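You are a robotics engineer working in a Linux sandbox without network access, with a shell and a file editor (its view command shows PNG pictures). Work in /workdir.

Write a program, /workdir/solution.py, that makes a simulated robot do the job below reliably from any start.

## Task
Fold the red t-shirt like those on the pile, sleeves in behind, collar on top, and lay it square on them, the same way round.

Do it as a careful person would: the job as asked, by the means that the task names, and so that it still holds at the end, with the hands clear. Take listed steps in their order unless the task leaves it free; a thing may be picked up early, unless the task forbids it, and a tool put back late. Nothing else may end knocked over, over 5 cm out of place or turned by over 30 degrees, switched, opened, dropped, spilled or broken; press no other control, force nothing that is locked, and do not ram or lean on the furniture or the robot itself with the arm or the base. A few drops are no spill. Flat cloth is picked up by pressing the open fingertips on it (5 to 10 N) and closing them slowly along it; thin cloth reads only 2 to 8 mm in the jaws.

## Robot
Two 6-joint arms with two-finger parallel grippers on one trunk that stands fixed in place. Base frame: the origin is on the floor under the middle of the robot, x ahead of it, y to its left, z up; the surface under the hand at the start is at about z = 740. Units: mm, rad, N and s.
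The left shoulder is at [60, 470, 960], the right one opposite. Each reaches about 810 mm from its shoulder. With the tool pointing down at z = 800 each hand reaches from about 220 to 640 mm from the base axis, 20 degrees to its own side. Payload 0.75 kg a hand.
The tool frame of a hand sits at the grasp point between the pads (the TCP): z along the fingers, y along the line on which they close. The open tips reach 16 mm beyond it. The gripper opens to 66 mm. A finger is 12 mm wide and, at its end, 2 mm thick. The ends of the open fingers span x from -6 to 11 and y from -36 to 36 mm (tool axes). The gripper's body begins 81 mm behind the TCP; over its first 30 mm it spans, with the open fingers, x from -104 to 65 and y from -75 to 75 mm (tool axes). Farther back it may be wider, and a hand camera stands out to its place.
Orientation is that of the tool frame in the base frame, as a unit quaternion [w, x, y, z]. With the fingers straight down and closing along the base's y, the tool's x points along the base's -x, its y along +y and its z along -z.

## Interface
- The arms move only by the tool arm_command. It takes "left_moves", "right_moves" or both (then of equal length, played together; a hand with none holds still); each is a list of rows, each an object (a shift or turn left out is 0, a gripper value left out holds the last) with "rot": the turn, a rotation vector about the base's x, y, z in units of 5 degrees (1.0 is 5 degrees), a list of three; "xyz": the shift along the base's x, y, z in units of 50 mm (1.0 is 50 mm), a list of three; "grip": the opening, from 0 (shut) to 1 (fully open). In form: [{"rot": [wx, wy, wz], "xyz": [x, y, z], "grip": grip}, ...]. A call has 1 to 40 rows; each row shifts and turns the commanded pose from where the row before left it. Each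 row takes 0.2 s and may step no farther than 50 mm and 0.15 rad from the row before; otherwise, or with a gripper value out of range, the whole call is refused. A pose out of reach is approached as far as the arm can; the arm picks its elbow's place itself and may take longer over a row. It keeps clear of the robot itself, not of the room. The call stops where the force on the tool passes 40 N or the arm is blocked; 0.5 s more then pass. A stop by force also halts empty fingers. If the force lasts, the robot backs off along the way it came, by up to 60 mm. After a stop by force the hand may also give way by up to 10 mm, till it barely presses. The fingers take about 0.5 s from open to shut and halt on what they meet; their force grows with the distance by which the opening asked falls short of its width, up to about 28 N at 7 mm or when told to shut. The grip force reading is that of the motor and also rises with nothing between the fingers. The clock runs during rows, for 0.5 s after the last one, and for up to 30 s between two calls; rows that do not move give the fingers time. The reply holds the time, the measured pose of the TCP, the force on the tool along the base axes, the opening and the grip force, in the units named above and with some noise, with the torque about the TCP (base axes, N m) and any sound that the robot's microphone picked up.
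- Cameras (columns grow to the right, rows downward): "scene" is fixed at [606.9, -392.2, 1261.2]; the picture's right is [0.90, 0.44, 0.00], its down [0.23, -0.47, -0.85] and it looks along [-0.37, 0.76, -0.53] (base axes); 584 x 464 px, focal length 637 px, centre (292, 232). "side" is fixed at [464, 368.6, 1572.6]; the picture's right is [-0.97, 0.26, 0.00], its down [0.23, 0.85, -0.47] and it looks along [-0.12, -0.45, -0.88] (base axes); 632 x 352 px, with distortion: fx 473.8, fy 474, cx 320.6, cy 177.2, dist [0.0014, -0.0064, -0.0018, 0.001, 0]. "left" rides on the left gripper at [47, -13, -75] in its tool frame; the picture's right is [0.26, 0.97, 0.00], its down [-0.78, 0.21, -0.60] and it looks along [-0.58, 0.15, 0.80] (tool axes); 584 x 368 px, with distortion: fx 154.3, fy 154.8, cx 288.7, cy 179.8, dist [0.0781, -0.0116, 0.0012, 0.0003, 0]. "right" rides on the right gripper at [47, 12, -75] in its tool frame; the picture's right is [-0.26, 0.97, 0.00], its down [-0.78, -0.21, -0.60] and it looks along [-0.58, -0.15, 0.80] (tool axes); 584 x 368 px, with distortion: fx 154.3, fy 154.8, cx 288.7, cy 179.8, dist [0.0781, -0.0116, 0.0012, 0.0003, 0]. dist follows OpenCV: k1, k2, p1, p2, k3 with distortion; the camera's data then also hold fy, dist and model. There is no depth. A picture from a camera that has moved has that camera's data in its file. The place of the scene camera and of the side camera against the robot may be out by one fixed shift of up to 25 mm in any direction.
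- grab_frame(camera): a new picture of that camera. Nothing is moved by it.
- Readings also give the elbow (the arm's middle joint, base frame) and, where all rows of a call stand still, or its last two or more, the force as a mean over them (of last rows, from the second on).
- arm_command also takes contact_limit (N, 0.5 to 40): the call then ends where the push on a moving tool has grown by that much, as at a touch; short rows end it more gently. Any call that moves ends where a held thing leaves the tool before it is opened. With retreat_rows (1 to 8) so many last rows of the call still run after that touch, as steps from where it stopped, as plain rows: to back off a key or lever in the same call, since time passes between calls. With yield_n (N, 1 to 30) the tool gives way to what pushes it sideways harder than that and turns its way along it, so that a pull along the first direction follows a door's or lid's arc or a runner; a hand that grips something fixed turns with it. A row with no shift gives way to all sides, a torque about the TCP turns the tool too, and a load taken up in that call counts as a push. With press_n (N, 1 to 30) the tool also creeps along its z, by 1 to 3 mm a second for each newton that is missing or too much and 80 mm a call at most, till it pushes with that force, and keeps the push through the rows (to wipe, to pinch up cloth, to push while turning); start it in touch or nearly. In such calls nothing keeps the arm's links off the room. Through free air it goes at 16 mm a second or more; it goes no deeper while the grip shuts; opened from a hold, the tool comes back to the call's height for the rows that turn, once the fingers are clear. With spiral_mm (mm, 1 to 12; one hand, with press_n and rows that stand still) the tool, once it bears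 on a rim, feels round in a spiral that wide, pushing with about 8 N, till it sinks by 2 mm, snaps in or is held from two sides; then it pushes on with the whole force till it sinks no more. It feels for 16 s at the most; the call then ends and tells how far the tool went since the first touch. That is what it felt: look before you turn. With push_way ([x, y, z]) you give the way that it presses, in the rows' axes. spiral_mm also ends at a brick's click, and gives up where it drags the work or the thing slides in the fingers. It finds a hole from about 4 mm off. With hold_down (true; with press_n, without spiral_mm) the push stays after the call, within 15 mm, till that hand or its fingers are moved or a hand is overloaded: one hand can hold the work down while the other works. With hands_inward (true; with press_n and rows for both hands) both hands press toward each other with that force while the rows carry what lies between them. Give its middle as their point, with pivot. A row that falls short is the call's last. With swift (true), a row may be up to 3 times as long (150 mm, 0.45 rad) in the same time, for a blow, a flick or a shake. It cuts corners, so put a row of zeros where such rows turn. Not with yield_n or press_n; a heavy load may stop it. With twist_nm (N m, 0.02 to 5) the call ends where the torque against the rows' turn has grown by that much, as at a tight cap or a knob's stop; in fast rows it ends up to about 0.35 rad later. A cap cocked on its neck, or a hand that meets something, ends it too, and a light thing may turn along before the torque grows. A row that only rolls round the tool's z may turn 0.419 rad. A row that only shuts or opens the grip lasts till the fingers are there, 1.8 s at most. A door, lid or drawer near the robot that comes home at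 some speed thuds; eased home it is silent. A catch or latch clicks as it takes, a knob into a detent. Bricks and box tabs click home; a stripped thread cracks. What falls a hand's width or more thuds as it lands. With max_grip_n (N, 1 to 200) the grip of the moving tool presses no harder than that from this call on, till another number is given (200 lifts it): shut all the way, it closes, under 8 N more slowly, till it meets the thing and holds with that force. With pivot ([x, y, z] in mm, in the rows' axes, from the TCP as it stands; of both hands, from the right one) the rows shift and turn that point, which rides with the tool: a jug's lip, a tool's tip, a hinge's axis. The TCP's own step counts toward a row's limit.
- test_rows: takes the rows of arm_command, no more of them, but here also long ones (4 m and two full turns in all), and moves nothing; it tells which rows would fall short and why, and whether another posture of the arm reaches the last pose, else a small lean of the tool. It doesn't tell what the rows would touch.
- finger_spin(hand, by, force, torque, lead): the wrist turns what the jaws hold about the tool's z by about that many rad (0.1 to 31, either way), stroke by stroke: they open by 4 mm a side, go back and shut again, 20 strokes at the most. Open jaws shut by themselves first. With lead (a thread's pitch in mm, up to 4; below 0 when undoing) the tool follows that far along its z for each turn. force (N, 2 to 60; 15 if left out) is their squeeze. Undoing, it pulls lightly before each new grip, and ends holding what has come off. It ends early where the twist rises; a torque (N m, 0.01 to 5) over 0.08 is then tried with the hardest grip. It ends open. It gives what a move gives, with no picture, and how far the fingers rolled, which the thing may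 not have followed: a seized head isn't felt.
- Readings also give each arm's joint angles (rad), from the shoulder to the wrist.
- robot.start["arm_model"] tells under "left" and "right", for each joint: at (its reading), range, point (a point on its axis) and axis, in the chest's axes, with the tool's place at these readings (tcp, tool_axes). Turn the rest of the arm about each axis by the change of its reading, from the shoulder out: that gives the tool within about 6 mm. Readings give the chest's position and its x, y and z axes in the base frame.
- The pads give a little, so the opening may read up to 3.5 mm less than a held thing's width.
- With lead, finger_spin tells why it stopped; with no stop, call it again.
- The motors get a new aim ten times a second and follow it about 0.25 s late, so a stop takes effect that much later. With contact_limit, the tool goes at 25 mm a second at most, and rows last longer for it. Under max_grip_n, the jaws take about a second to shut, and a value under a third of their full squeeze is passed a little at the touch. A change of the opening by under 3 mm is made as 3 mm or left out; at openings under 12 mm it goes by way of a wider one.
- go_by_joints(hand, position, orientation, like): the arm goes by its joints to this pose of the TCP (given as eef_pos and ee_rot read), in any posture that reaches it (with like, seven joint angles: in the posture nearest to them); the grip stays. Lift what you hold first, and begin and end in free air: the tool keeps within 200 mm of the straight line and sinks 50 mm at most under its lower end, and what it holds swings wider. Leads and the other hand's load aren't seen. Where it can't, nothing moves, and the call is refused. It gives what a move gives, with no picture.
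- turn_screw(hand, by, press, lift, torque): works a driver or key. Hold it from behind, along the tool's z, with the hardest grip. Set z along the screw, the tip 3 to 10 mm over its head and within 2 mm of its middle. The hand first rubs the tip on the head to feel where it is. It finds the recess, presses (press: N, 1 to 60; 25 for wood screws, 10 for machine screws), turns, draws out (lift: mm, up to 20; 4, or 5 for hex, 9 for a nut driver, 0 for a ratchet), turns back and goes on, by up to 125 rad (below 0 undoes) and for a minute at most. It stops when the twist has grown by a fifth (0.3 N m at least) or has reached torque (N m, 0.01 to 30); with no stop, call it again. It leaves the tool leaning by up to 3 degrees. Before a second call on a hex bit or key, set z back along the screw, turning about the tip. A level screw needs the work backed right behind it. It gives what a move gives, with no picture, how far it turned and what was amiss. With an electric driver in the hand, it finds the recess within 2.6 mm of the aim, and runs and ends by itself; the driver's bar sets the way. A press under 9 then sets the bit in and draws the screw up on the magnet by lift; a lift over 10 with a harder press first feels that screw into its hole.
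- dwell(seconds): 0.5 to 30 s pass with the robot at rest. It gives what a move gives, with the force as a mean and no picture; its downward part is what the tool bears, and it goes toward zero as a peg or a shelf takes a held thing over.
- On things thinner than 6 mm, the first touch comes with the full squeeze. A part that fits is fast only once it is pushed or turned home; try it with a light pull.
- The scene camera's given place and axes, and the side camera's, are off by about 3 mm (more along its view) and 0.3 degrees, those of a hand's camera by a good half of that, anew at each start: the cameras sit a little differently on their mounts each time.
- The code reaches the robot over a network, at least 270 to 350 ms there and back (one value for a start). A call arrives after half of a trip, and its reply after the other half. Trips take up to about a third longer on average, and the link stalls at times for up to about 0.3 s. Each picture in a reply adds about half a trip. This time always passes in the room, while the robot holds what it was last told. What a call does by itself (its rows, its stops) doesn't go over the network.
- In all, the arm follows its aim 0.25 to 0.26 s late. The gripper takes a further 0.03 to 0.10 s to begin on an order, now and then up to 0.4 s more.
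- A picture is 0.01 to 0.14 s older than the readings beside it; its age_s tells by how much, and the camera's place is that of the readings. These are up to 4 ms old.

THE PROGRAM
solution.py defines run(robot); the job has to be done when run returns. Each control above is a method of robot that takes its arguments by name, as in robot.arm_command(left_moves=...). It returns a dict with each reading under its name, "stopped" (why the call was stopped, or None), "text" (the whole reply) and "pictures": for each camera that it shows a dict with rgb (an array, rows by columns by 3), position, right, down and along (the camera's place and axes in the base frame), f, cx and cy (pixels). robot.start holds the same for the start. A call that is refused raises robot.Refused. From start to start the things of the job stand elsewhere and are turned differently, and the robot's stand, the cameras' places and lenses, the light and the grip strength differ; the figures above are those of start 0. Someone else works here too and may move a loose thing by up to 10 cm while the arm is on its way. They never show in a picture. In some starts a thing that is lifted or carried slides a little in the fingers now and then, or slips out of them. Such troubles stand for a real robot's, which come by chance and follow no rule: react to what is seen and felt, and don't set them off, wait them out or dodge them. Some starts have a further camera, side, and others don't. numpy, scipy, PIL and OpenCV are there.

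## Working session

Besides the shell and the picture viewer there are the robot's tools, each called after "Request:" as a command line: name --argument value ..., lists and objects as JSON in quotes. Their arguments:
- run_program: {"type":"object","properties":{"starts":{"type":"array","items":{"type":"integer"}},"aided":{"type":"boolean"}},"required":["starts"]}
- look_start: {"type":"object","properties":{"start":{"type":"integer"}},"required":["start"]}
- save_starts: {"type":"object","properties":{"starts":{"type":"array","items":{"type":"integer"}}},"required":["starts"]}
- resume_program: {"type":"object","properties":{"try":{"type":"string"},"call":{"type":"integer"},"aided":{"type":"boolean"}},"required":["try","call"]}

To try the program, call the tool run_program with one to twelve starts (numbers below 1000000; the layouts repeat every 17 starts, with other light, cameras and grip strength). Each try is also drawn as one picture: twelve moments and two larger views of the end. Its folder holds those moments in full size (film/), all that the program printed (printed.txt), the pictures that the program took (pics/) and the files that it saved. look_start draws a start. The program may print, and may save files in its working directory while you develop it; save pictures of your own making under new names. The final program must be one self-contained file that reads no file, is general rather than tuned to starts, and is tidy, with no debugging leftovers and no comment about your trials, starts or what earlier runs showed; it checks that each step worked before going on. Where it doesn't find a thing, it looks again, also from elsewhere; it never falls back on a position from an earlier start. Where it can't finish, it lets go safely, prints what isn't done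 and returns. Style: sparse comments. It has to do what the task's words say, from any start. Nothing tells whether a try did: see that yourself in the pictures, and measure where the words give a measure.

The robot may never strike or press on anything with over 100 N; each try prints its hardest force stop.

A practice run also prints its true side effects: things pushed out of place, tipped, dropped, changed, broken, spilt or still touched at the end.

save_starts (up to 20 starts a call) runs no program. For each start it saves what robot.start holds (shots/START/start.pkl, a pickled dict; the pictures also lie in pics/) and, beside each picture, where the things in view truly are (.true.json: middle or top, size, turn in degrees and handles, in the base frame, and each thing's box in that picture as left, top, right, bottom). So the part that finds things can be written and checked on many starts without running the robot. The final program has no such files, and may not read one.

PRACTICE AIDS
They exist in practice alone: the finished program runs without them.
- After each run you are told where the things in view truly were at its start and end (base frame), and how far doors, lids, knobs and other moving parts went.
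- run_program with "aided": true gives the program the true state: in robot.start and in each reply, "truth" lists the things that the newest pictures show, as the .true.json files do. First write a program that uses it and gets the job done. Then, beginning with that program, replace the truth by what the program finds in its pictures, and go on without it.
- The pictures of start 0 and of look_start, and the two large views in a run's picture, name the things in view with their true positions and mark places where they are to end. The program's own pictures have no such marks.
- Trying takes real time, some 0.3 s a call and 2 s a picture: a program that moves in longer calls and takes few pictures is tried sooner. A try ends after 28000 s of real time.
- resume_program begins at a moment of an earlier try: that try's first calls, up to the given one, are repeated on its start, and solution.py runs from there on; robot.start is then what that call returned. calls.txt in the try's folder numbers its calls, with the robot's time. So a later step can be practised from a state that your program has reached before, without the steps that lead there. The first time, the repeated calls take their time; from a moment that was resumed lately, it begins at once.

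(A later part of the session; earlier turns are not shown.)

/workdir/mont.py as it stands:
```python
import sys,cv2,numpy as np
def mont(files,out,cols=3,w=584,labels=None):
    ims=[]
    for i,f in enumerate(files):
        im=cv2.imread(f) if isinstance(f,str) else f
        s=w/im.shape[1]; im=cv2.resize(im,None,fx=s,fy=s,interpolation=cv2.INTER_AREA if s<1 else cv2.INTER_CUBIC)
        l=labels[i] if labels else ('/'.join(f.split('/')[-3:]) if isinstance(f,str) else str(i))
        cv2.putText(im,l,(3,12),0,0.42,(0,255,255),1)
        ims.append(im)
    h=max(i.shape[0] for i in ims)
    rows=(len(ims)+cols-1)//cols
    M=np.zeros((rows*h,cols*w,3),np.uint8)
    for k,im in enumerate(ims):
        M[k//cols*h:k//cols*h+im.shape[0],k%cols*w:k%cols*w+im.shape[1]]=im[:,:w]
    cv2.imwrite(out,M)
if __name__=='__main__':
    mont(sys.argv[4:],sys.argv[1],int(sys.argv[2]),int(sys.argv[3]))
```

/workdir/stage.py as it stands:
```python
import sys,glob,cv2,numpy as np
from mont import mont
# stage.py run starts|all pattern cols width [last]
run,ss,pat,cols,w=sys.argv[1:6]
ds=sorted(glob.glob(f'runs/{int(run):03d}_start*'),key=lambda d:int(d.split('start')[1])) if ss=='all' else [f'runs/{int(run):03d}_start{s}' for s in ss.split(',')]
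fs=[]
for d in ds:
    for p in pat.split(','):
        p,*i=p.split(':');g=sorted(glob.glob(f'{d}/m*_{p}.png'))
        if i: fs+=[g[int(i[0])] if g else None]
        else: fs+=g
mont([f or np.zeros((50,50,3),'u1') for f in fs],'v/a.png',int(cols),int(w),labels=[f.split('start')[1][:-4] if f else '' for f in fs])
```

```bash
cd /workdir; for s in 203 137 189 190 192 193 202 205 212 214 215 221; do echo == $s; grep -B1 -A9 'FORCED' runs/042_start$s/log.txt | grep 'SHIRT\|pinch\|FORCED' | cut -c1-215; cat runs/042_start$s/printed.txt | head -3; done; python3 stage.py 42 203,137,189,190,192,193 f2:-2,f2:-1,end:0 6 330
```

```text
== 203
SHIRT look 2 [438.2 -69.2  -5.9   7.2  95.3  93.   99.9 107.7  99.   89.7] [0.97, 0.98, 0.0] table [ 181.4  873.3 -198.3  742.    -0. ]
FORCED MISS 2
  pinch        t=228.0 real=909  | l [447.3 -21.7 764.5] e[ 0.6 -4.9 12.4] Fz 11.6 w 60.5 0.3 | r [ 436.  -123.7  760.4] e[0.7 3.  8.3] Fz 12.8 w 60.1 1.4
  pinch        t=237.2 real=1077  | l [448.7 -22.7 764.9] e[0. 0. 0.] Fz 8.0 w 8.8 7.1 | r [ 437.1 -123.3  759.5] e[0. 0. 0.] Fz 8.7 w 8.2 5.0
  pinch        t=239.1 real=1106  | l [441.9 -14.9 780.8] e[ -6.8   7.8 -36.1] Fz -2.8 w 7.5 4.9 | r [ 429.1 -129.5  786.7] e[ -8.   -6.2 -24.8] Fz -4.0 w 7.6 3.7
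  pinch        t=240.9 real=1127  | l [449.  -21.8 767.9] e[0.3 0.9 3. ] Fz 8.1 w 7.8 5.6 | r [ 436.3 -124.1  759.9] e[-0.8 -0.8  0.4] Fz 6.4 w 7.7 3.6
  pinch        t=251.1 real=1244  | l [443.7 -15.3 814.4] e[ -5.9   6.8 -40.3] Fz -2.6 w 59.7 0.1 | r [ 431.2 -130.2  826. ] e[ -9.   -5.5 -24.8] Fz -3.0 w 60.2 0.1
== 137
SHIRT look 2 [442.2 -63.6  -5.3   8.8  99.8 103.9 101.2 111.1  95.3  90.5] [0.99, 0.98, 0.0] table [ 182.9  873.5 -198.2  746.    -0.5]
FORCED MISS 2
  pinch        t=179.4 real=792  | l [451.3  -5.2 754.4] e[ 0.6 -0.7  2.3] Fz 3.8 w 60.3 0.1 | r [ 440.7 -111.6  760.7] e[0.2 2.8 8.6] Fz 11.7 w 59.9 0.3
  pinch        t=189.8 real=888  | l [454.1  -9.8 753.5] e[0. 0. 0.] Fz 8.5 w 7.0 14.1 | r [ 441.6 -110.8  759.2] e[0. 0. 0.] Fz 7.8 w 4.4 32.7
  pinch        t=191.6 real=913  | l [446.2  -0.6 770.1] e[ -7.9   9.2 -35.4] Fz -3.3 w 6.7 14.1 | r [ 434.  -117.   785.2] e[ -7.6  -6.2 -26. ] Fz -2.8 w 4.4 33.0
  pinch        t=193.5 real=940  | l [453.7  -8.2 754.6] e[-0.4  1.6  1.1] Fz 4.6 w 6.7 14.2 | r [ 441.  -111.4  759.8] e[-0.6 -0.6  0.6] Fz 6.8 w 4.4 33.4
  pinch        t=203.3 real=1057  | l [447.   -1.5 804.7] e[ -6.8   8.1 -38.9] Fz -3.4 w 59.9 0.0 | r [ 435.5 -117.1  825.9] e[ -8.7  -5.7 -24.8] Fz -2.4 w 60.3 0.1
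== 189
SHIRT look 2 [442.9 -64.1  -4.6   7.5  88.1  87.9  96.5 106.2  97.2  92.9] [0.97, 0.97, 0.0] table [ 183.7  877.  -194.7  749.2   -0.6]
FORCED MISS 2
  pinch        t=194.9 real=843  | l [452.1 -13.  757.9] e[2.1 0.3 5.8] Fz 9.2 w 59.6 0.3 | r [ 440.5 -121.5  761.4] e[-0.5  1.9  9.3] Fz 16.7 w 60.3 1.1
  pinch        t=204.9 real=981  | l [450.3 -14.2 757.9] e[0. 0. 0.] Fz 8.9 w 7.4 15.2 | r [ 441.7 -121.9  761.2] e[0. 0. 0.] Fz 8.8 w 7.4 10.3
  pinch        t=206.9 real=1010  | l [443.   -7.  773.8] e[ -7.3   7.2 -36.1] Fz -3.6 w 7.0 14.0 | r [ 434.  -129.1  787.5] e[ -7.7  -7.2 -25.7] Fz -3.7 w 7.0 9.3
  pinch        t=208.8 real=1036  | l [448.2 -12.4 758.2] e[-2.1  1.8  0.3] Fz 7.2 w 7.0 14.2 | r [ 441.1 -124.1  761.6] e[-0.6 -2.2  0.4] Fz 7.6 w 7.0 9.2
  pinch        t=213.8 real=1100  | l [445.4  -7.2 806.9] e[ -6.4   6.7 -41.3] Fz -2.8 w 59.9 0.0 | r [ 435.9 -130.4  823.6] e[ -8.7  -6.2 -28.5] Fz -2.9 w 60.3 0.0
== 190
SHIRT look 2 [446.2 -53.8  -2.3   8.1  90.8  91.8  96.  109.7 103.5  91.7] [0.98, 0.98, 0.0] table [ 187.8  880.9 -196.6  746.4   -0.2]
FORCED MISS 2
  pinch        t=191.0 real=899  | l [453.7  -7.3 759.8] e[ 2.5 -3.4  7.7] Fz 4.6 w 59.9 0.1 | r [ 448.  -112.2  760.9] e[1.2 2.  8.8] Fz 17.2 w 59.9 1.1
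  pinch        t=201.7 real=1015  | l [454.4 -10.3 759. ] e[0. 0. 0.] Fz 8.0 w 6.7 16.3 | r [ 449.2 -112.2  760.6] e[0. 0. 0.] Fz 8.3 w 7.0 11.8
  pinch        t=203.5 real=1040  | l [445.3  -1.8 774.6] e[ -9.1   8.5 -36.4] Fz -2.7 w 6.7 16.0 | r [ 440.5 -117.   785. ] e[ -8.7  -4.8 -27.6] Fz -3.5 w 7.0 11.5
  pinch        t=205.3 real=1067  | l [453.1  -8.9 759.5] e[-1.3  1.4  0.5] Fz 8.6 w 6.7 16.5 | r [ 448.3 -112.2  760.8] e[-0.9  0.   0.2] Fz 9.3 w 7.0 10.9
  pinch        t=210.3 real=1127  | l [448.8  -1.  809.7] e[ -6.9   7.8 -39.7] Fz -2.9 w 59.9 0.1 | r [ 442.2 -119.4  823.8] e[ -9.2  -5.7 -27.5] Fz -3.0 w 60.3 0.1
== 192
SHIRT look 2 [448.7 -64.   -4.5   8.1 100.1  89.   96.2 104.4  95.7  96.8] [0.97, 0.96, 0.0] table [ 185.   877.5 -203.8  742.9   -0. ]
FORCED MISS 2
  pinch        t=217.4 real=842  | l [456.7 -15.8 756. ] e[-0.3 -3.4  3.9] Fz 7.0 w 60.2 0.0 | r [ 444.2 -119.8  761.3] e[-1.7  2.4  9.2] Fz 13.5 w 60.2 1.0
  pinch        t=227.4 real=969  | l [457.5 -19.2 755.5] e[0. 0. 0.] Fz 8.8 w 6.6 13.5 | r [ 448.  -120.9  759.8] e[0. 0. 0.] Fz 8.8 w 7.0 11.1
  pinch        t=229.3 real=997  | l [451.  -11.2 774.2] e[ -6.5   8.  -33.3] Fz -2.4 w 6.2 13.2 | r [ 440.1 -126.7  783.2] e[ -7.9  -5.8 -28.6] Fz -3.3 w 6.9 10.5
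  pinch        t=231.2 real=1023  | l [457.  -17.1 755.8] e[-0.5  2.1  0.3] Fz 8.1 w 6.2 13.2 | r [ 447.9 -120.9  760.5] e[-0.1  0.   0.7] Fz 7.2 w 6.7 10.7
  pinch        t=236.2 real=1082  | l [451.6 -12.6 805.7] e[ -7.4   6.9 -39.9] Fz -3.9 w 59.5 0.1 | r [ 442.3 -126.9  825.9] e[-10.9  -5.9 -25.6] Fz -3.1 w 59.7 0.0
== 193
SHIRT look 2 [442.5 -58.1  -1.7   7.   87.6  90.8  86.8 106.1  98.6 100.7] [0.99, 0.99, 0.0] table [ 184.5  875.  -193.8  747.1   -0.3]
FORCED MISS 2
  pinch        t=195.1 real=880  | l [449.5  -9.1 757.1] e[ 1.3 -1.9  5. ] Fz 4.0 w 59.9 0.0 | r [ 441.8 -114.3  760.8] e[-0.9  3.2  8.7] Fz 14.5 w 60.2 1.1
  pinch        t=199.2 real=933 stopped in row 9 (left hand): the held thing left the tool; the commanded pose is now the measured one | l [452.2 -13.2 756.1] e[0. 0. 0.] Fz 4.3 w 13.7 0.2 | r [ 443.5 -114.5  761.2]
  pinch        t=205.5 real=1008  | l [455.9 -16.4 756.2] e[0. 0. 0.] Fz 8.2 w 7.2 10.5 | r [ 446.8 -111.9  760.8] e[0. 0. 0.] Fz 7.9 w 6.8 10.5
  pinch        t=207.3 real=1036  | l [448.   -8.9 768.5] e[ -7.9   7.5 -39.7] Fz -3.5 w 7.2 10.4 | r [ 439.7 -117.6  784.3] e[ -7.1  -5.7 -28.5] Fz -3.5 w 6.7 9.8
  pinch        t=209.2 real=1063  | l [455.7 -16.3 756.2] e[-0.2  0.1  0. ] Fz 8.6 w 7.2 10.0 | r [ 446.7 -112.2  761.5] e[-0.1 -0.3  0.7] Fz 6.1 w 6.7 10.0
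  pinch        t=220.3 real=1191  | l [450.1  -9.2 803. ] e[ -8.7   9.  -43.6] Fz -3.6 w 60.0 0.0 | r [ 441.6 -117.7  822.7] e[ -8.1  -6.4 -28.8] Fz -2.9 w 59.9 0.1
== 202
SHIRT look 2 [449.  -57.8  -4.5   7.   96.3  93.2  90.6 111.   98.6  99.7] [0.98, 0.98, 0.0] table [ 191.3  883.4 -196.2  744.6   -0. ]
FORCED MISS 2
  pinch        t=212.0 real=856  | l [460.   -7.7 758.4] e[ 2.8 -1.8  6.3] Fz 5.6 w 60.0 0.0 | r [ 445.2 -115.2  759.2] e[-1.2  0.6  7.1] Fz 12.0 w 60.2 0.6
  pinch        t=221.9 real=989  | l [459.7 -10.3 758. ] e[0. 0. 0.] Fz 8.1 w 7.2 8.8 | r [ 448.1 -113.2  758.7] e[0. 0. 0.] Fz 8.6 w 7.8 7.7
  pinch        t=223.8 real=1016  | l [451.2  -1.4 773.9] e[ -8.5   8.9 -36.1] Fz -3.0 w 7.0 8.7 | r [ 439.7 -120.1  782.8] e[ -8.4  -6.9 -27.9] Fz -2.9 w 7.5 7.0
  pinch        t=225.7 real=1047  | l [458.5  -7.5 758.5] e[-1.2  2.8  0.5] Fz 7.1 w 7.0 8.7 | r [ 447.5 -114.1  759.2] e[-0.6 -0.9  0.5] Fz 6.4 w 7.5 7.1
  pinch        t=230.8 real=1113  | l [452.7  -1.3 805.5] e[ -8.7   8.4 -42.4] Fz -2.6 w 60.2 0.1 | r [ 441.2 -120.6  820.8] e[ -9.4  -6.  -28.6] Fz -3.2 w 59.8 0.0
== 205
SHIRT look 2 [434.1 -64.6  -3.9   9.5  95.7  92.2  91.2 100.7  90.3  89.9] [0.98, 0.98, 0.0] table [ 179.6  872.1 -198.6  747.2   -0.2]
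FORCED MISS 2
  pinch        t=193.0 real=833  | l [441.5 -10.  754.5] e[-0.5 -1.1  2.4] Fz 4.1 w 60.5 0.1 | r [ 431.5 -117.   760.6] e[-0.9  1.9  8.5] Fz 14.2 w 60.0 0.9
  pinch        t=207.4 real=1019  | l [444.3 -14.  754.1] e[0. 0. 0.] Fz 7.9 w 7.8 15.6 | r [ 431.9 -115.9  759.3] e[0. 0. 0.] Fz 7.6 w 7.6 12.7
  pinch        t=209.4 real=1048  | l [436.6  -5.  768.5] e[ -7.7   9.  -37.6] Fz -3.0 w 7.4 14.0 | r [ 423.9 -122.6  785.2] e[ -8.   -6.7 -26.1] Fz -4.0 w 7.1 12.5
  pinch        t=211.3 real=1071  | l [443.8 -12.6 754.1] e[-0.5  1.4  0. ] Fz 6.8 w 7.4 14.3 | r [ 431.9 -116.6  759.8] e[ 0.  -0.7  0.5] Fz 5.3 w 7.1 12.0
  pinch        t=216.2 real=1125  | l [437.5  -5.4 802.9] e[ -8.   9. -41.] Fz -2.7 w 59.8 0.1 | r [ 426.5 -122.2  826. ] e[ -8.2  -6.2 -24.8] Fz -3.9 w 59.6 0.1
== 212
SHIRT look 2 [447.6 -67.6  -4.5   6.4  92.8  88.7  96.1  96.9  92.6  98.8] [0.99, 0.97, 0.0] table [ 187.   880.7 -200.5  739.2    0.1]
FORCED MISS 2
  pinch        t=186.9 real=858  | l [457.4 -21.1 764.6] e[ 1.2 -6.3 12.5] Fz 8.6 w 60.2 0.2 | r [ 443.4 -122.3  761.2] e[-1.4  2.3  9.1] Fz 13.5 w 60.2 0.9
  pinch        t=197.0 real=973  | l [458.5 -22.6 764.1] e[0. 0. 0.] Fz 8.0 w 7.0 9.3 | r [ 443.5 -123.4  760.8] e[0. 0. 0.] Fz 9.2 w 7.0 6.1
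  pinch        t=198.8 real=994  | l [450.6 -13.9 780.2] e[ -7.9   8.7 -35.9] Fz -2.7 w 6.8 8.6 | r [ 435.7 -128.9  786.6] e[ -7.8  -5.5 -26.2] Fz -3.8 w 6.8 6.1
  pinch        t=200.7 real=1013  | l [457.8 -20.8 765.2] e[-0.7  1.8  1.1] Fz 6.1 w 7.0 8.5 | r [ 443.7 -123.6  761. ] e[ 0.2 -0.2  0.2] Fz 5.3 w 6.8 6.0
  pinch        t=205.5 real=1073  | l [451.5 -12.1 814.4] e[ -8.1   9.  -40.1] Fz -3.3 w 59.4 0.0 | r [ 436.7 -130.9  821.7] e[ -9.9  -7.4 -29.8] Fz -2.7 w 60.5 0.0
== 214
SHIRT look 0 [454.   84.   92.1   0.  100.  100.  100.  100.  100.  100. ] [0.98, 0.96, 0.0] table [ 188.8  880.5 -198.9  741.1   -0. ]
FORCED MISS 0
  pinch        t=34.8 real=145  | l [368.2 289.7 758.5] e[ 2.9 -2.   6.5] Fz 20.6 w 45.4 0.0 | r [ 367.6 -135.4  758. ] e[2.4 2.1 6. ] Fz 18.9 w 45.6 0.2
  pinch        t=39.6 real=217  | l [366.7 290.9 758.9] e[0. 0. 0.] Fz 9.9 w 3.6 33.6 | r [ 365.9 -136.2  758. ] e[0. 0. 0.] Fz 9.2 w 3.6 31.3
  pinch        t=41.5 real=248  | l [357.5 295.8 796.9] e[ -9.2   4.9 -14. ] Fz -4.3 w 3.6 33.2 | r [ 359.1 -144.   786.6] e[ -6.8  -7.8 -23.4] Fz -3.0 w 3.6 32.0
  pinch        t=43.5 real=281  | l [366.5 291.4 760.2] e[-0.2  0.5  1.3] Fz 5.7 w 3.6 32.9 | r [ 365.4 -136.   758.3] e[-0.5  0.2  0.3] Fz 6.9 w 3.4 31.7
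  pinch        t=53.4 real=389  | l [358.6 295.  834.9] e[ -6.2   3.5 -14.2] Fz -2.5 w 45.6 0.1 | r [ 360.3 -143.7  824.6] e[ -6.2  -7.5 -23.4] Fz -3.2 w 45.6 0.1
SHIRT look 0 [418.1  85.9  92.1   0.  100.  100.  100.  100.  100.  100. ] [0.97, 0.87, 0.0] table [ 188.8  880.5 -198.9  741.1   -0. ]
== 215
SHIRT look 1 [378.9  84.4  93.1   0.7  98.6  88.   71.4 100.  100.  100. ] [0.98, 0.98, 0.0] table [ 187.9  878.6 -194.9  745.3   -0.1]
FORCED MISS 1
  pinch        t=62.9 real=364  | l [474.7 290.  758.8] e[ 4.  -2.3  6.8] Fz 12.3 w 45.0 0.0 | r [ 491.6 -126.9  757.8] e[5.1 1.2 5.8] Fz 5.6 w 46.4 0.5
  pinch        t=67.7 real=419  | l [474.8 290.4 758.8] e[0. 0. 0.] Fz 9.0 w 3.6 32.4 | r [ 491.9 -125.4  757.2] e[0. 0. 0.] Fz 8.5 w 3.6 33.0
  pinch        t=69.5 real=438  | l [464.6 293.8 790.7] e[-10.2   3.4 -20.1] Fz -3.1 w 3.6 33.4 | r [ 482.4 -130.9  776.5] e[ -9.5  -5.5 -32.7] Fz -3.3 w 3.6 32.5
  pinch        t=71.2 real=458  | l [473.5 290.8 760.1] e[-1.3  0.4  1.3] Fz 3.4 w 3.6 32.9 | r [ 490.9 -124.1  757.5] e[-1.   1.3  0.3] Fz 7.5 w 3.6 33.2
  pinch        t=76.8 real=528  | l [467.1 294.1 826.8] e[ -8.9   3.7 -22.2] Fz -1.8 w 46.1 0.1 | r [ 484.7 -130.5  817.7] e[ -8.4  -5.4 -30.3] Fz -3.1 w 46.1 0.1
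SHIRT look 1 [356.1  83.2  94.8   1.7  81.1  53.6  28.9 100.  100.  100. ] [0.99, 0.96, 0.0] table [ 187.9  878.6 -194.9  745.3   -0.1]
== 221
SHIRT look 0 [440.7  83.6  93.9   0.  100.  100.  100.  100.  100.  100. ] [0.99, 0.94, 0.0] table [ 181.5  876.6 -196.6  745.4   -0.7]
FORCED MISS 0
  pinch        t=33.5 real=140  | l [346.5 286.  757.9] e[ 1.1 -2.5  5.9] Fz 19.0 w 46.4 0.7 | r [ 359.4 -136.5  761.5] e[0.6 4.  9.5] Fz 17.0 w 46.3 0.6
  pinch        t=38.1 real=200  | l [345.1 285.7 758.2] e[0. 0. 0.] Fz 8.9 w 4.0 33.0 | r [ 357.  -138.2  762.2] e[0. 0. 0.] Fz 8.0 w 2.9 33.1
  pinch        t=39.9 real=226  | l [338.1 290.1 794.1] e[ -7.    4.4 -16.1] Fz -4.2 w 4.0 33.5 | r [ 349.7 -145.8  794.1] e[ -7.3  -7.6 -20.1] Fz -3.5 w 2.9 32.3
  pinch        t=41.7 real=248  | l [344.8 286.  759.6] e[-0.3  0.3  1.4] Fz 7.2 w 4.0 33.1 | r [ 356.3 -139.5  762.5] e[-0.7 -1.3  0.3] Fz 3.5 w 2.9 32.8
  pinch        t=46.5 real=300  | l [336.2 290.9 833. ] e[-10.1   6.1 -16.2] Fz -3.4 w 46.4 0.0 | r [ 351.3 -144.6  829.1] e[ -5.9  -6.4 -22.9] Fz -3.4 w 45.7 0.1
SHIRT look 0 [434.9  86.3  92.9   0.  100.  100.  100.  100.  100.  100. ] [0.99, 0.91, 0.0] table [ 181.5  876.6 -196.6  745.4   -0.7]
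SHIRT look 1 [360.7  81.4  93.9   3.  102.9  83.5  78.2 100.  100.  100. ] [0.99, 0.98, 0.0] table [ 181.5  876.6 -196.6  745.4   -0.7]
FORCED MISS 1
  pinch        t=102.5 real=652  | l [446.9 289.6 758. ] e[-2.8 -1.   6. ] Fz 16.3 w 44.5 0.5 | r [ 473.2 -126.2  761.6] e[1.9 3.3 9.6] Fz 18.1 w 46.3 1.3
  pinch        t=111.9 real=748  | l [445.9 290.  758.2] e[0. 0. 0.] Fz 9.9 w 4.7 6.7 | r [ 472.1 -126.8  761.8] e[0. 0. 0.] Fz 7.6 w 3.1 32.8
  pinch        t=113.7 real=762  | l [436.3 294.  788.2] e[ -9.6   4.  -22. ] Fz -3.4 w 4.3 6.0 | r [ 463.1 -133.1  784.6] e[ -9.   -6.3 -29.2] Fz -3.5 w 3.1 32.9
  pinch        t=115.5 real=778  | l [445.3 289.9 758.9] e[-0.6 -0.1  0.7] Fz 5.5 w 4.3 5.1 | r [ 472.8 -127.4  763. ] e[ 0.7 -0.6  1.2] Fz 5.9 w 3.1 33.2
  pinch        t=124.9 real=835  | l [438.6 293.  827.8] e[ -8.3   3.7 -20.4] Fz -3.8 w 45.5 0.1 | r [ 466.8 -132.4  819.1] e[ -6.4  -5.2 -33.1] Fz -2.7 w 46.3 0.2
SHIRT look 1 [330.6  82.3  92.3   3.   62.6  41.2  43.1 100.  100.  100. ] [0.99, 0.97, 0.0] table [ 181.5  876.6 -196.6  745.4   -0.7]
```

View /workdir/v/a.png

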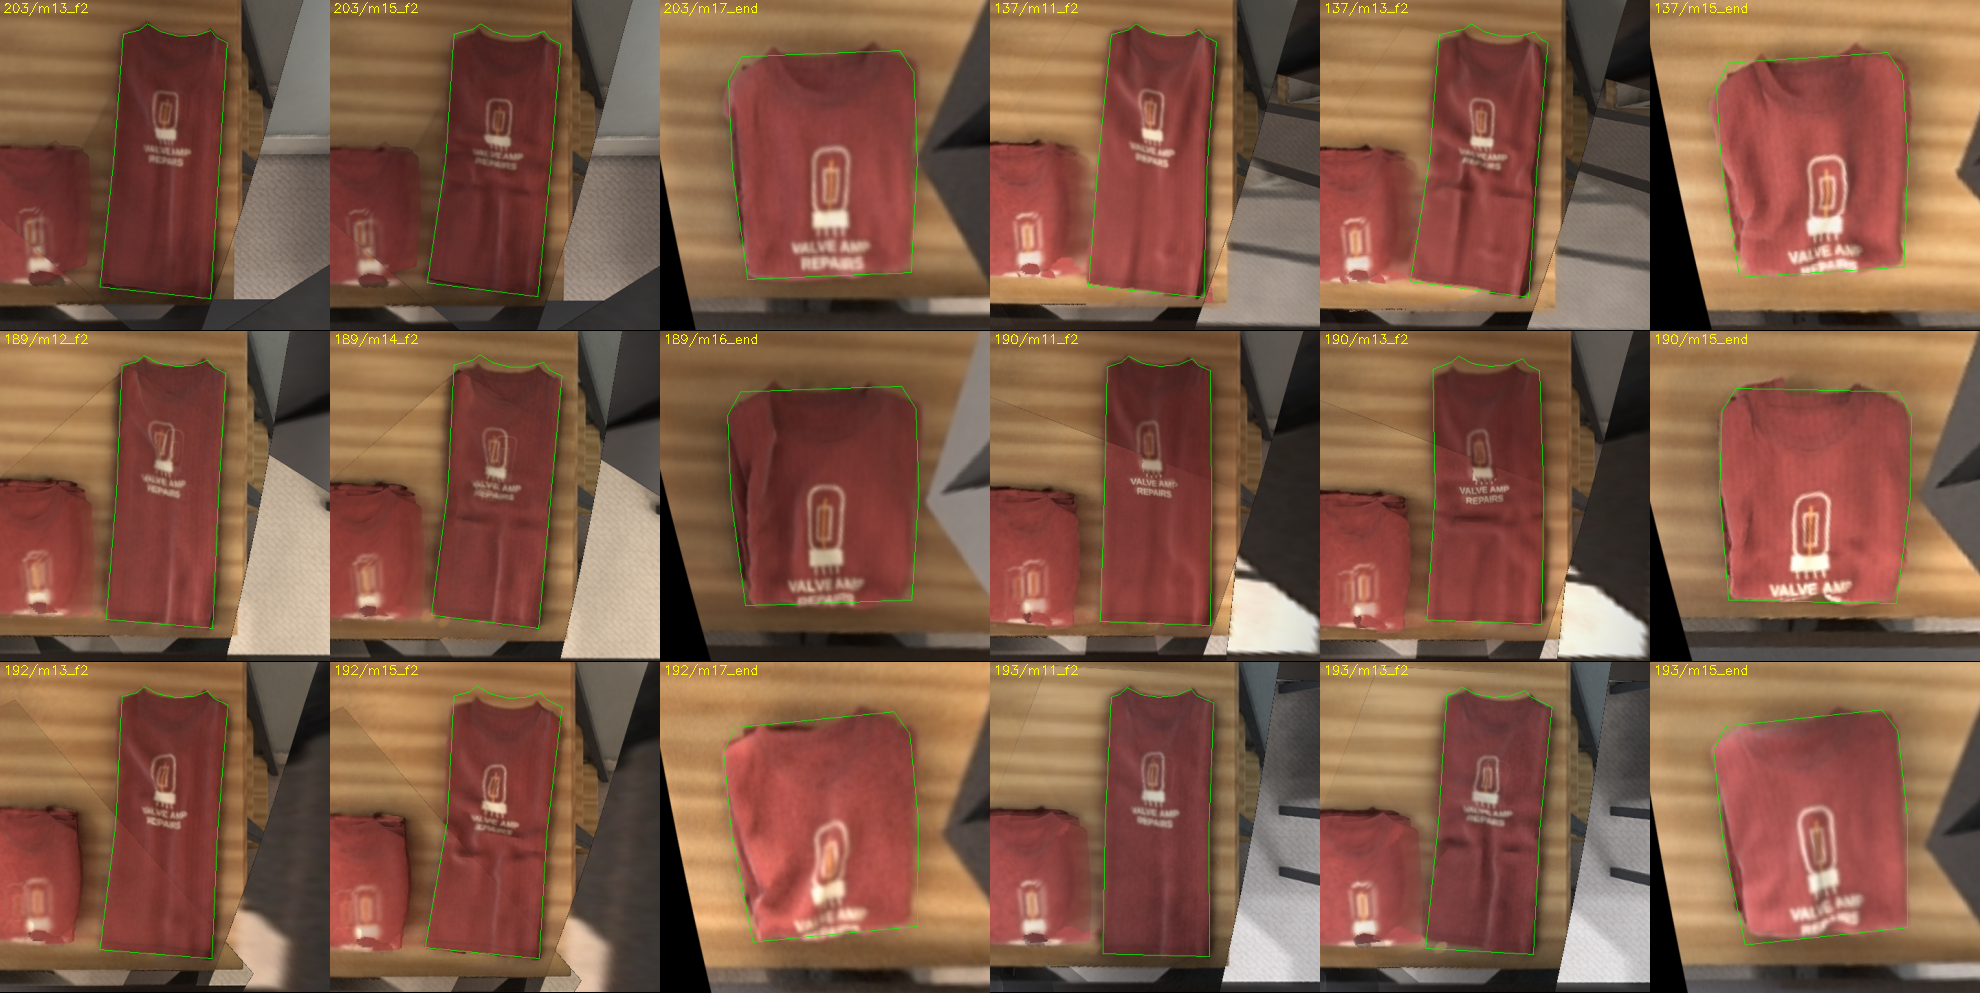

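```bash
cd /workdir && cat > truth_042.txt <<'E'
203 485 559 -96 471 564
137 418 568 -79 409 571
189 380 578 -84 370 581
190 413 569 -92 403 566
192 484 556 -80 470 558
193 413 548 -79 407 547
202 472 549 -82 466 548
205 418 571 -80 405 574
212 407 551 -93 397 560
214 416 542 -93 417 548
215 435 549 -85 426 546
221 487 542 -73 478 539
E
cat meas.py; python3 meas.py 042; python3 stage.py 42 214,215,221 f0,f1,f2:0,end:0 8 250 && cp v/a.png v/b.png; python3 meas.py 042 >/dev/null
```

```text
"""usage: meas.py RUN ; truth of the pile's top shirt in truth_RUN.txt: start x y turn"""
import sys,glob,cv2,numpy as np
import final as F
from vis import load
from mont import mont
N=sys.argv[1]
T={int(l.split()[0]):[float(x) for x in l.split()[1:]] for l in open(f'truth_{N}.txt') if l.strip()}
ims=[];labs=[]
for s,(x,y,turn,nx,ny) in T.items():
    d=f'runs/{N}_start{s}'
    fs=[f for f in sorted(glob.glob(d+'/pics/*.png')) if not f.split('/')[-1].startswith('000')]
    V=lambda f:F.View(f.split('_')[-1][:-4],load(f))
    first=[V(f) for f in fs[:5]]
    e=F.Eyes();e.calibrate(first)
    f=[f for f in fs if f.endswith('left.png')][-1]
    v=V(f)
    e.mounts['left']=np.zeros(6)
    # free registration of this one picture by the table's edges
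    vals={'s':np.zeros(6)}
    top=F.table_outline(e.table)
    F.solve(vals,{'s':(0,np.repeat([4,3.],3))},[(lambda s:v.miss(v.rim,top,[F.TABLE],s),['s'])],[30,20,15,10,6,4,3,2,2])
    v.slip=vals['s']
    place=np.array([x,y,turn+90])
    # anchor the picture on the new shirt's true middle, which removes the rest of the camera's error
    Z=795
    u=np.arange(190,-190,-1.);w=np.arange(190,-190,-1.)
    U,W=np.meshgrid(u,w,indexing='ij')
    P=F.to_base(np.dstack([U,W]),place)
    rgb=load(f)['rgb']
    im=np.dstack([v.sample(rgb[...,c],P,Z) for c in (2,1,0)]).clip(0,255).astype('u1')
    m=v.sample(v.cloth,P,Z)>.5
    rows=[np.flatnonzero(m[190-k]) for k in (-90,-45,0,45,90)]
    wid=[(int(w[r[0]]),int(w[r[-1]])) for r in rows if len(r)]
    cols=[np.flatnonzero(m[:,190-k]) for k in (-75,0,75)]
    ln=[(int(u[c[-1]]),int(u[c[0]])) for c in cols if len(c)]
    off=F.to_own((nx,ny),place).round()
    print(s,'true middle off',off,'| width',[a-b for a,b in wid],'length',[b-a for a,b in ln],'| sides',wid,'ends',ln)
    for g,col in ((0,(0,255,0)),(25,(255,255,0)),(-25,(255,255,0))):
        cv2.rectangle(im,(190-107-g,190-122-g),(190+107+g,190+122+g),col,1)
    ims.append(im);labs.append(str(s))
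mont(ims,'v/a.png',4,440,labs)
203 true middle off [-14.   4.] | width [192, 194, 199, 214, 189] length [229, 200, 239] | sides [(97, -95), (100, -94), (105, -94), (111, -103), (89, -100)] ends [(-126, 103), (-98, 102), (-139, 100)]
137 true middle off [-8.  5.] | width [179, 187, 203, 221, 211] length [237, 209, 228] | sides [(85, -94), (87, -100), (94, -109), (105, -116), (96, -115)] ends [(-119, 118), (-96, 113), (-119, 109)]
189 true middle off [-10.   4.] | width [179, 191, 202, 212, 214] length [231, 207, 233] | sides [(91, -88), (95, -96), (100, -102), (103, -109), (99, -115)] ends [(-111, 120), (-85, 122), (-109, 124)]
190 true middle off [-10.  -3.] | width [189, 199, 208, 210, 208] length [231, 217, 237] | sides [(92, -97), (94, -105), (99, -109), (102, -108), (101, -107)] ends [(-120, 111), (-106, 111), (-115, 122)]
192 true middle off [-13.   4.] | width [182, 196, 208, 217, 213] length [232, 206, 242] | sides [(86, -96), (97, -99), (108, -100), (115, -102), (111, -102)] ends [(-119, 113), (-100, 106), (-135, 107)]
193 true middle off [-6.  0.] | width [183, 189, 196, 203, 207] length [241, 229, 236] | sides [(91, -92), (96, -93), (102, -94), (108, -95), (114, -93)] ends [(-123, 118), (-115, 114), (-121, 115)]
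202 true middle off [-6. -0.] | width [181, 190, 201, 210, 197] length [236, 214, 222] | sides [(89, -92), (92, -98), (96, -105), (99, -111), (95, -102)] ends [(-115, 121), (-97, 117), (-112, 110)]
205 true middle off [-12.   5.] | width [180, 191, 198, 200, 205] length [243, 234, 230] | sides [(88, -92), (96, -95), (102, -96), (104, -96), (105, -100)] ends [(-127, 116), (-126, 108), (-126, 104)]
212 true middle off [-10.   8.] | width [185, 191, 211, 217, 205] length [236, 215, 233] | sides [(92, -93), (94, -97), (109, -102), (113, -104), (98, -107)] ends [(-126, 110), (-108, 107), (-126, 107)]
214 true middle off [1. 6.] | width [181, 198, 210, 231, 222] length [224, 203, 227] | sides [(95, -86), (104, -94), (114, -96), (125, -106), (115, -107)] ends [(-114, 110), (-89, 114), (-112, 115)]
215 true middle off [-9. -2.] | width [179, 188, 192, 198, 199] length [232, 209, 226] | sides [(90, -89), (95, -93), (96, -96), (98, -100), (99, -100)] ends [(-115, 117), (-105, 104), (-117, 109)]
221 true middle off [-9. -0.] | width [175, 187, 197, 205, 194] length [228, 224, 227] | sides [(86, -89), (90, -97), (91, -106), (94, -111), (85, -109)] ends [(-108, 120), (-109, 115), (-122, 105)]
```

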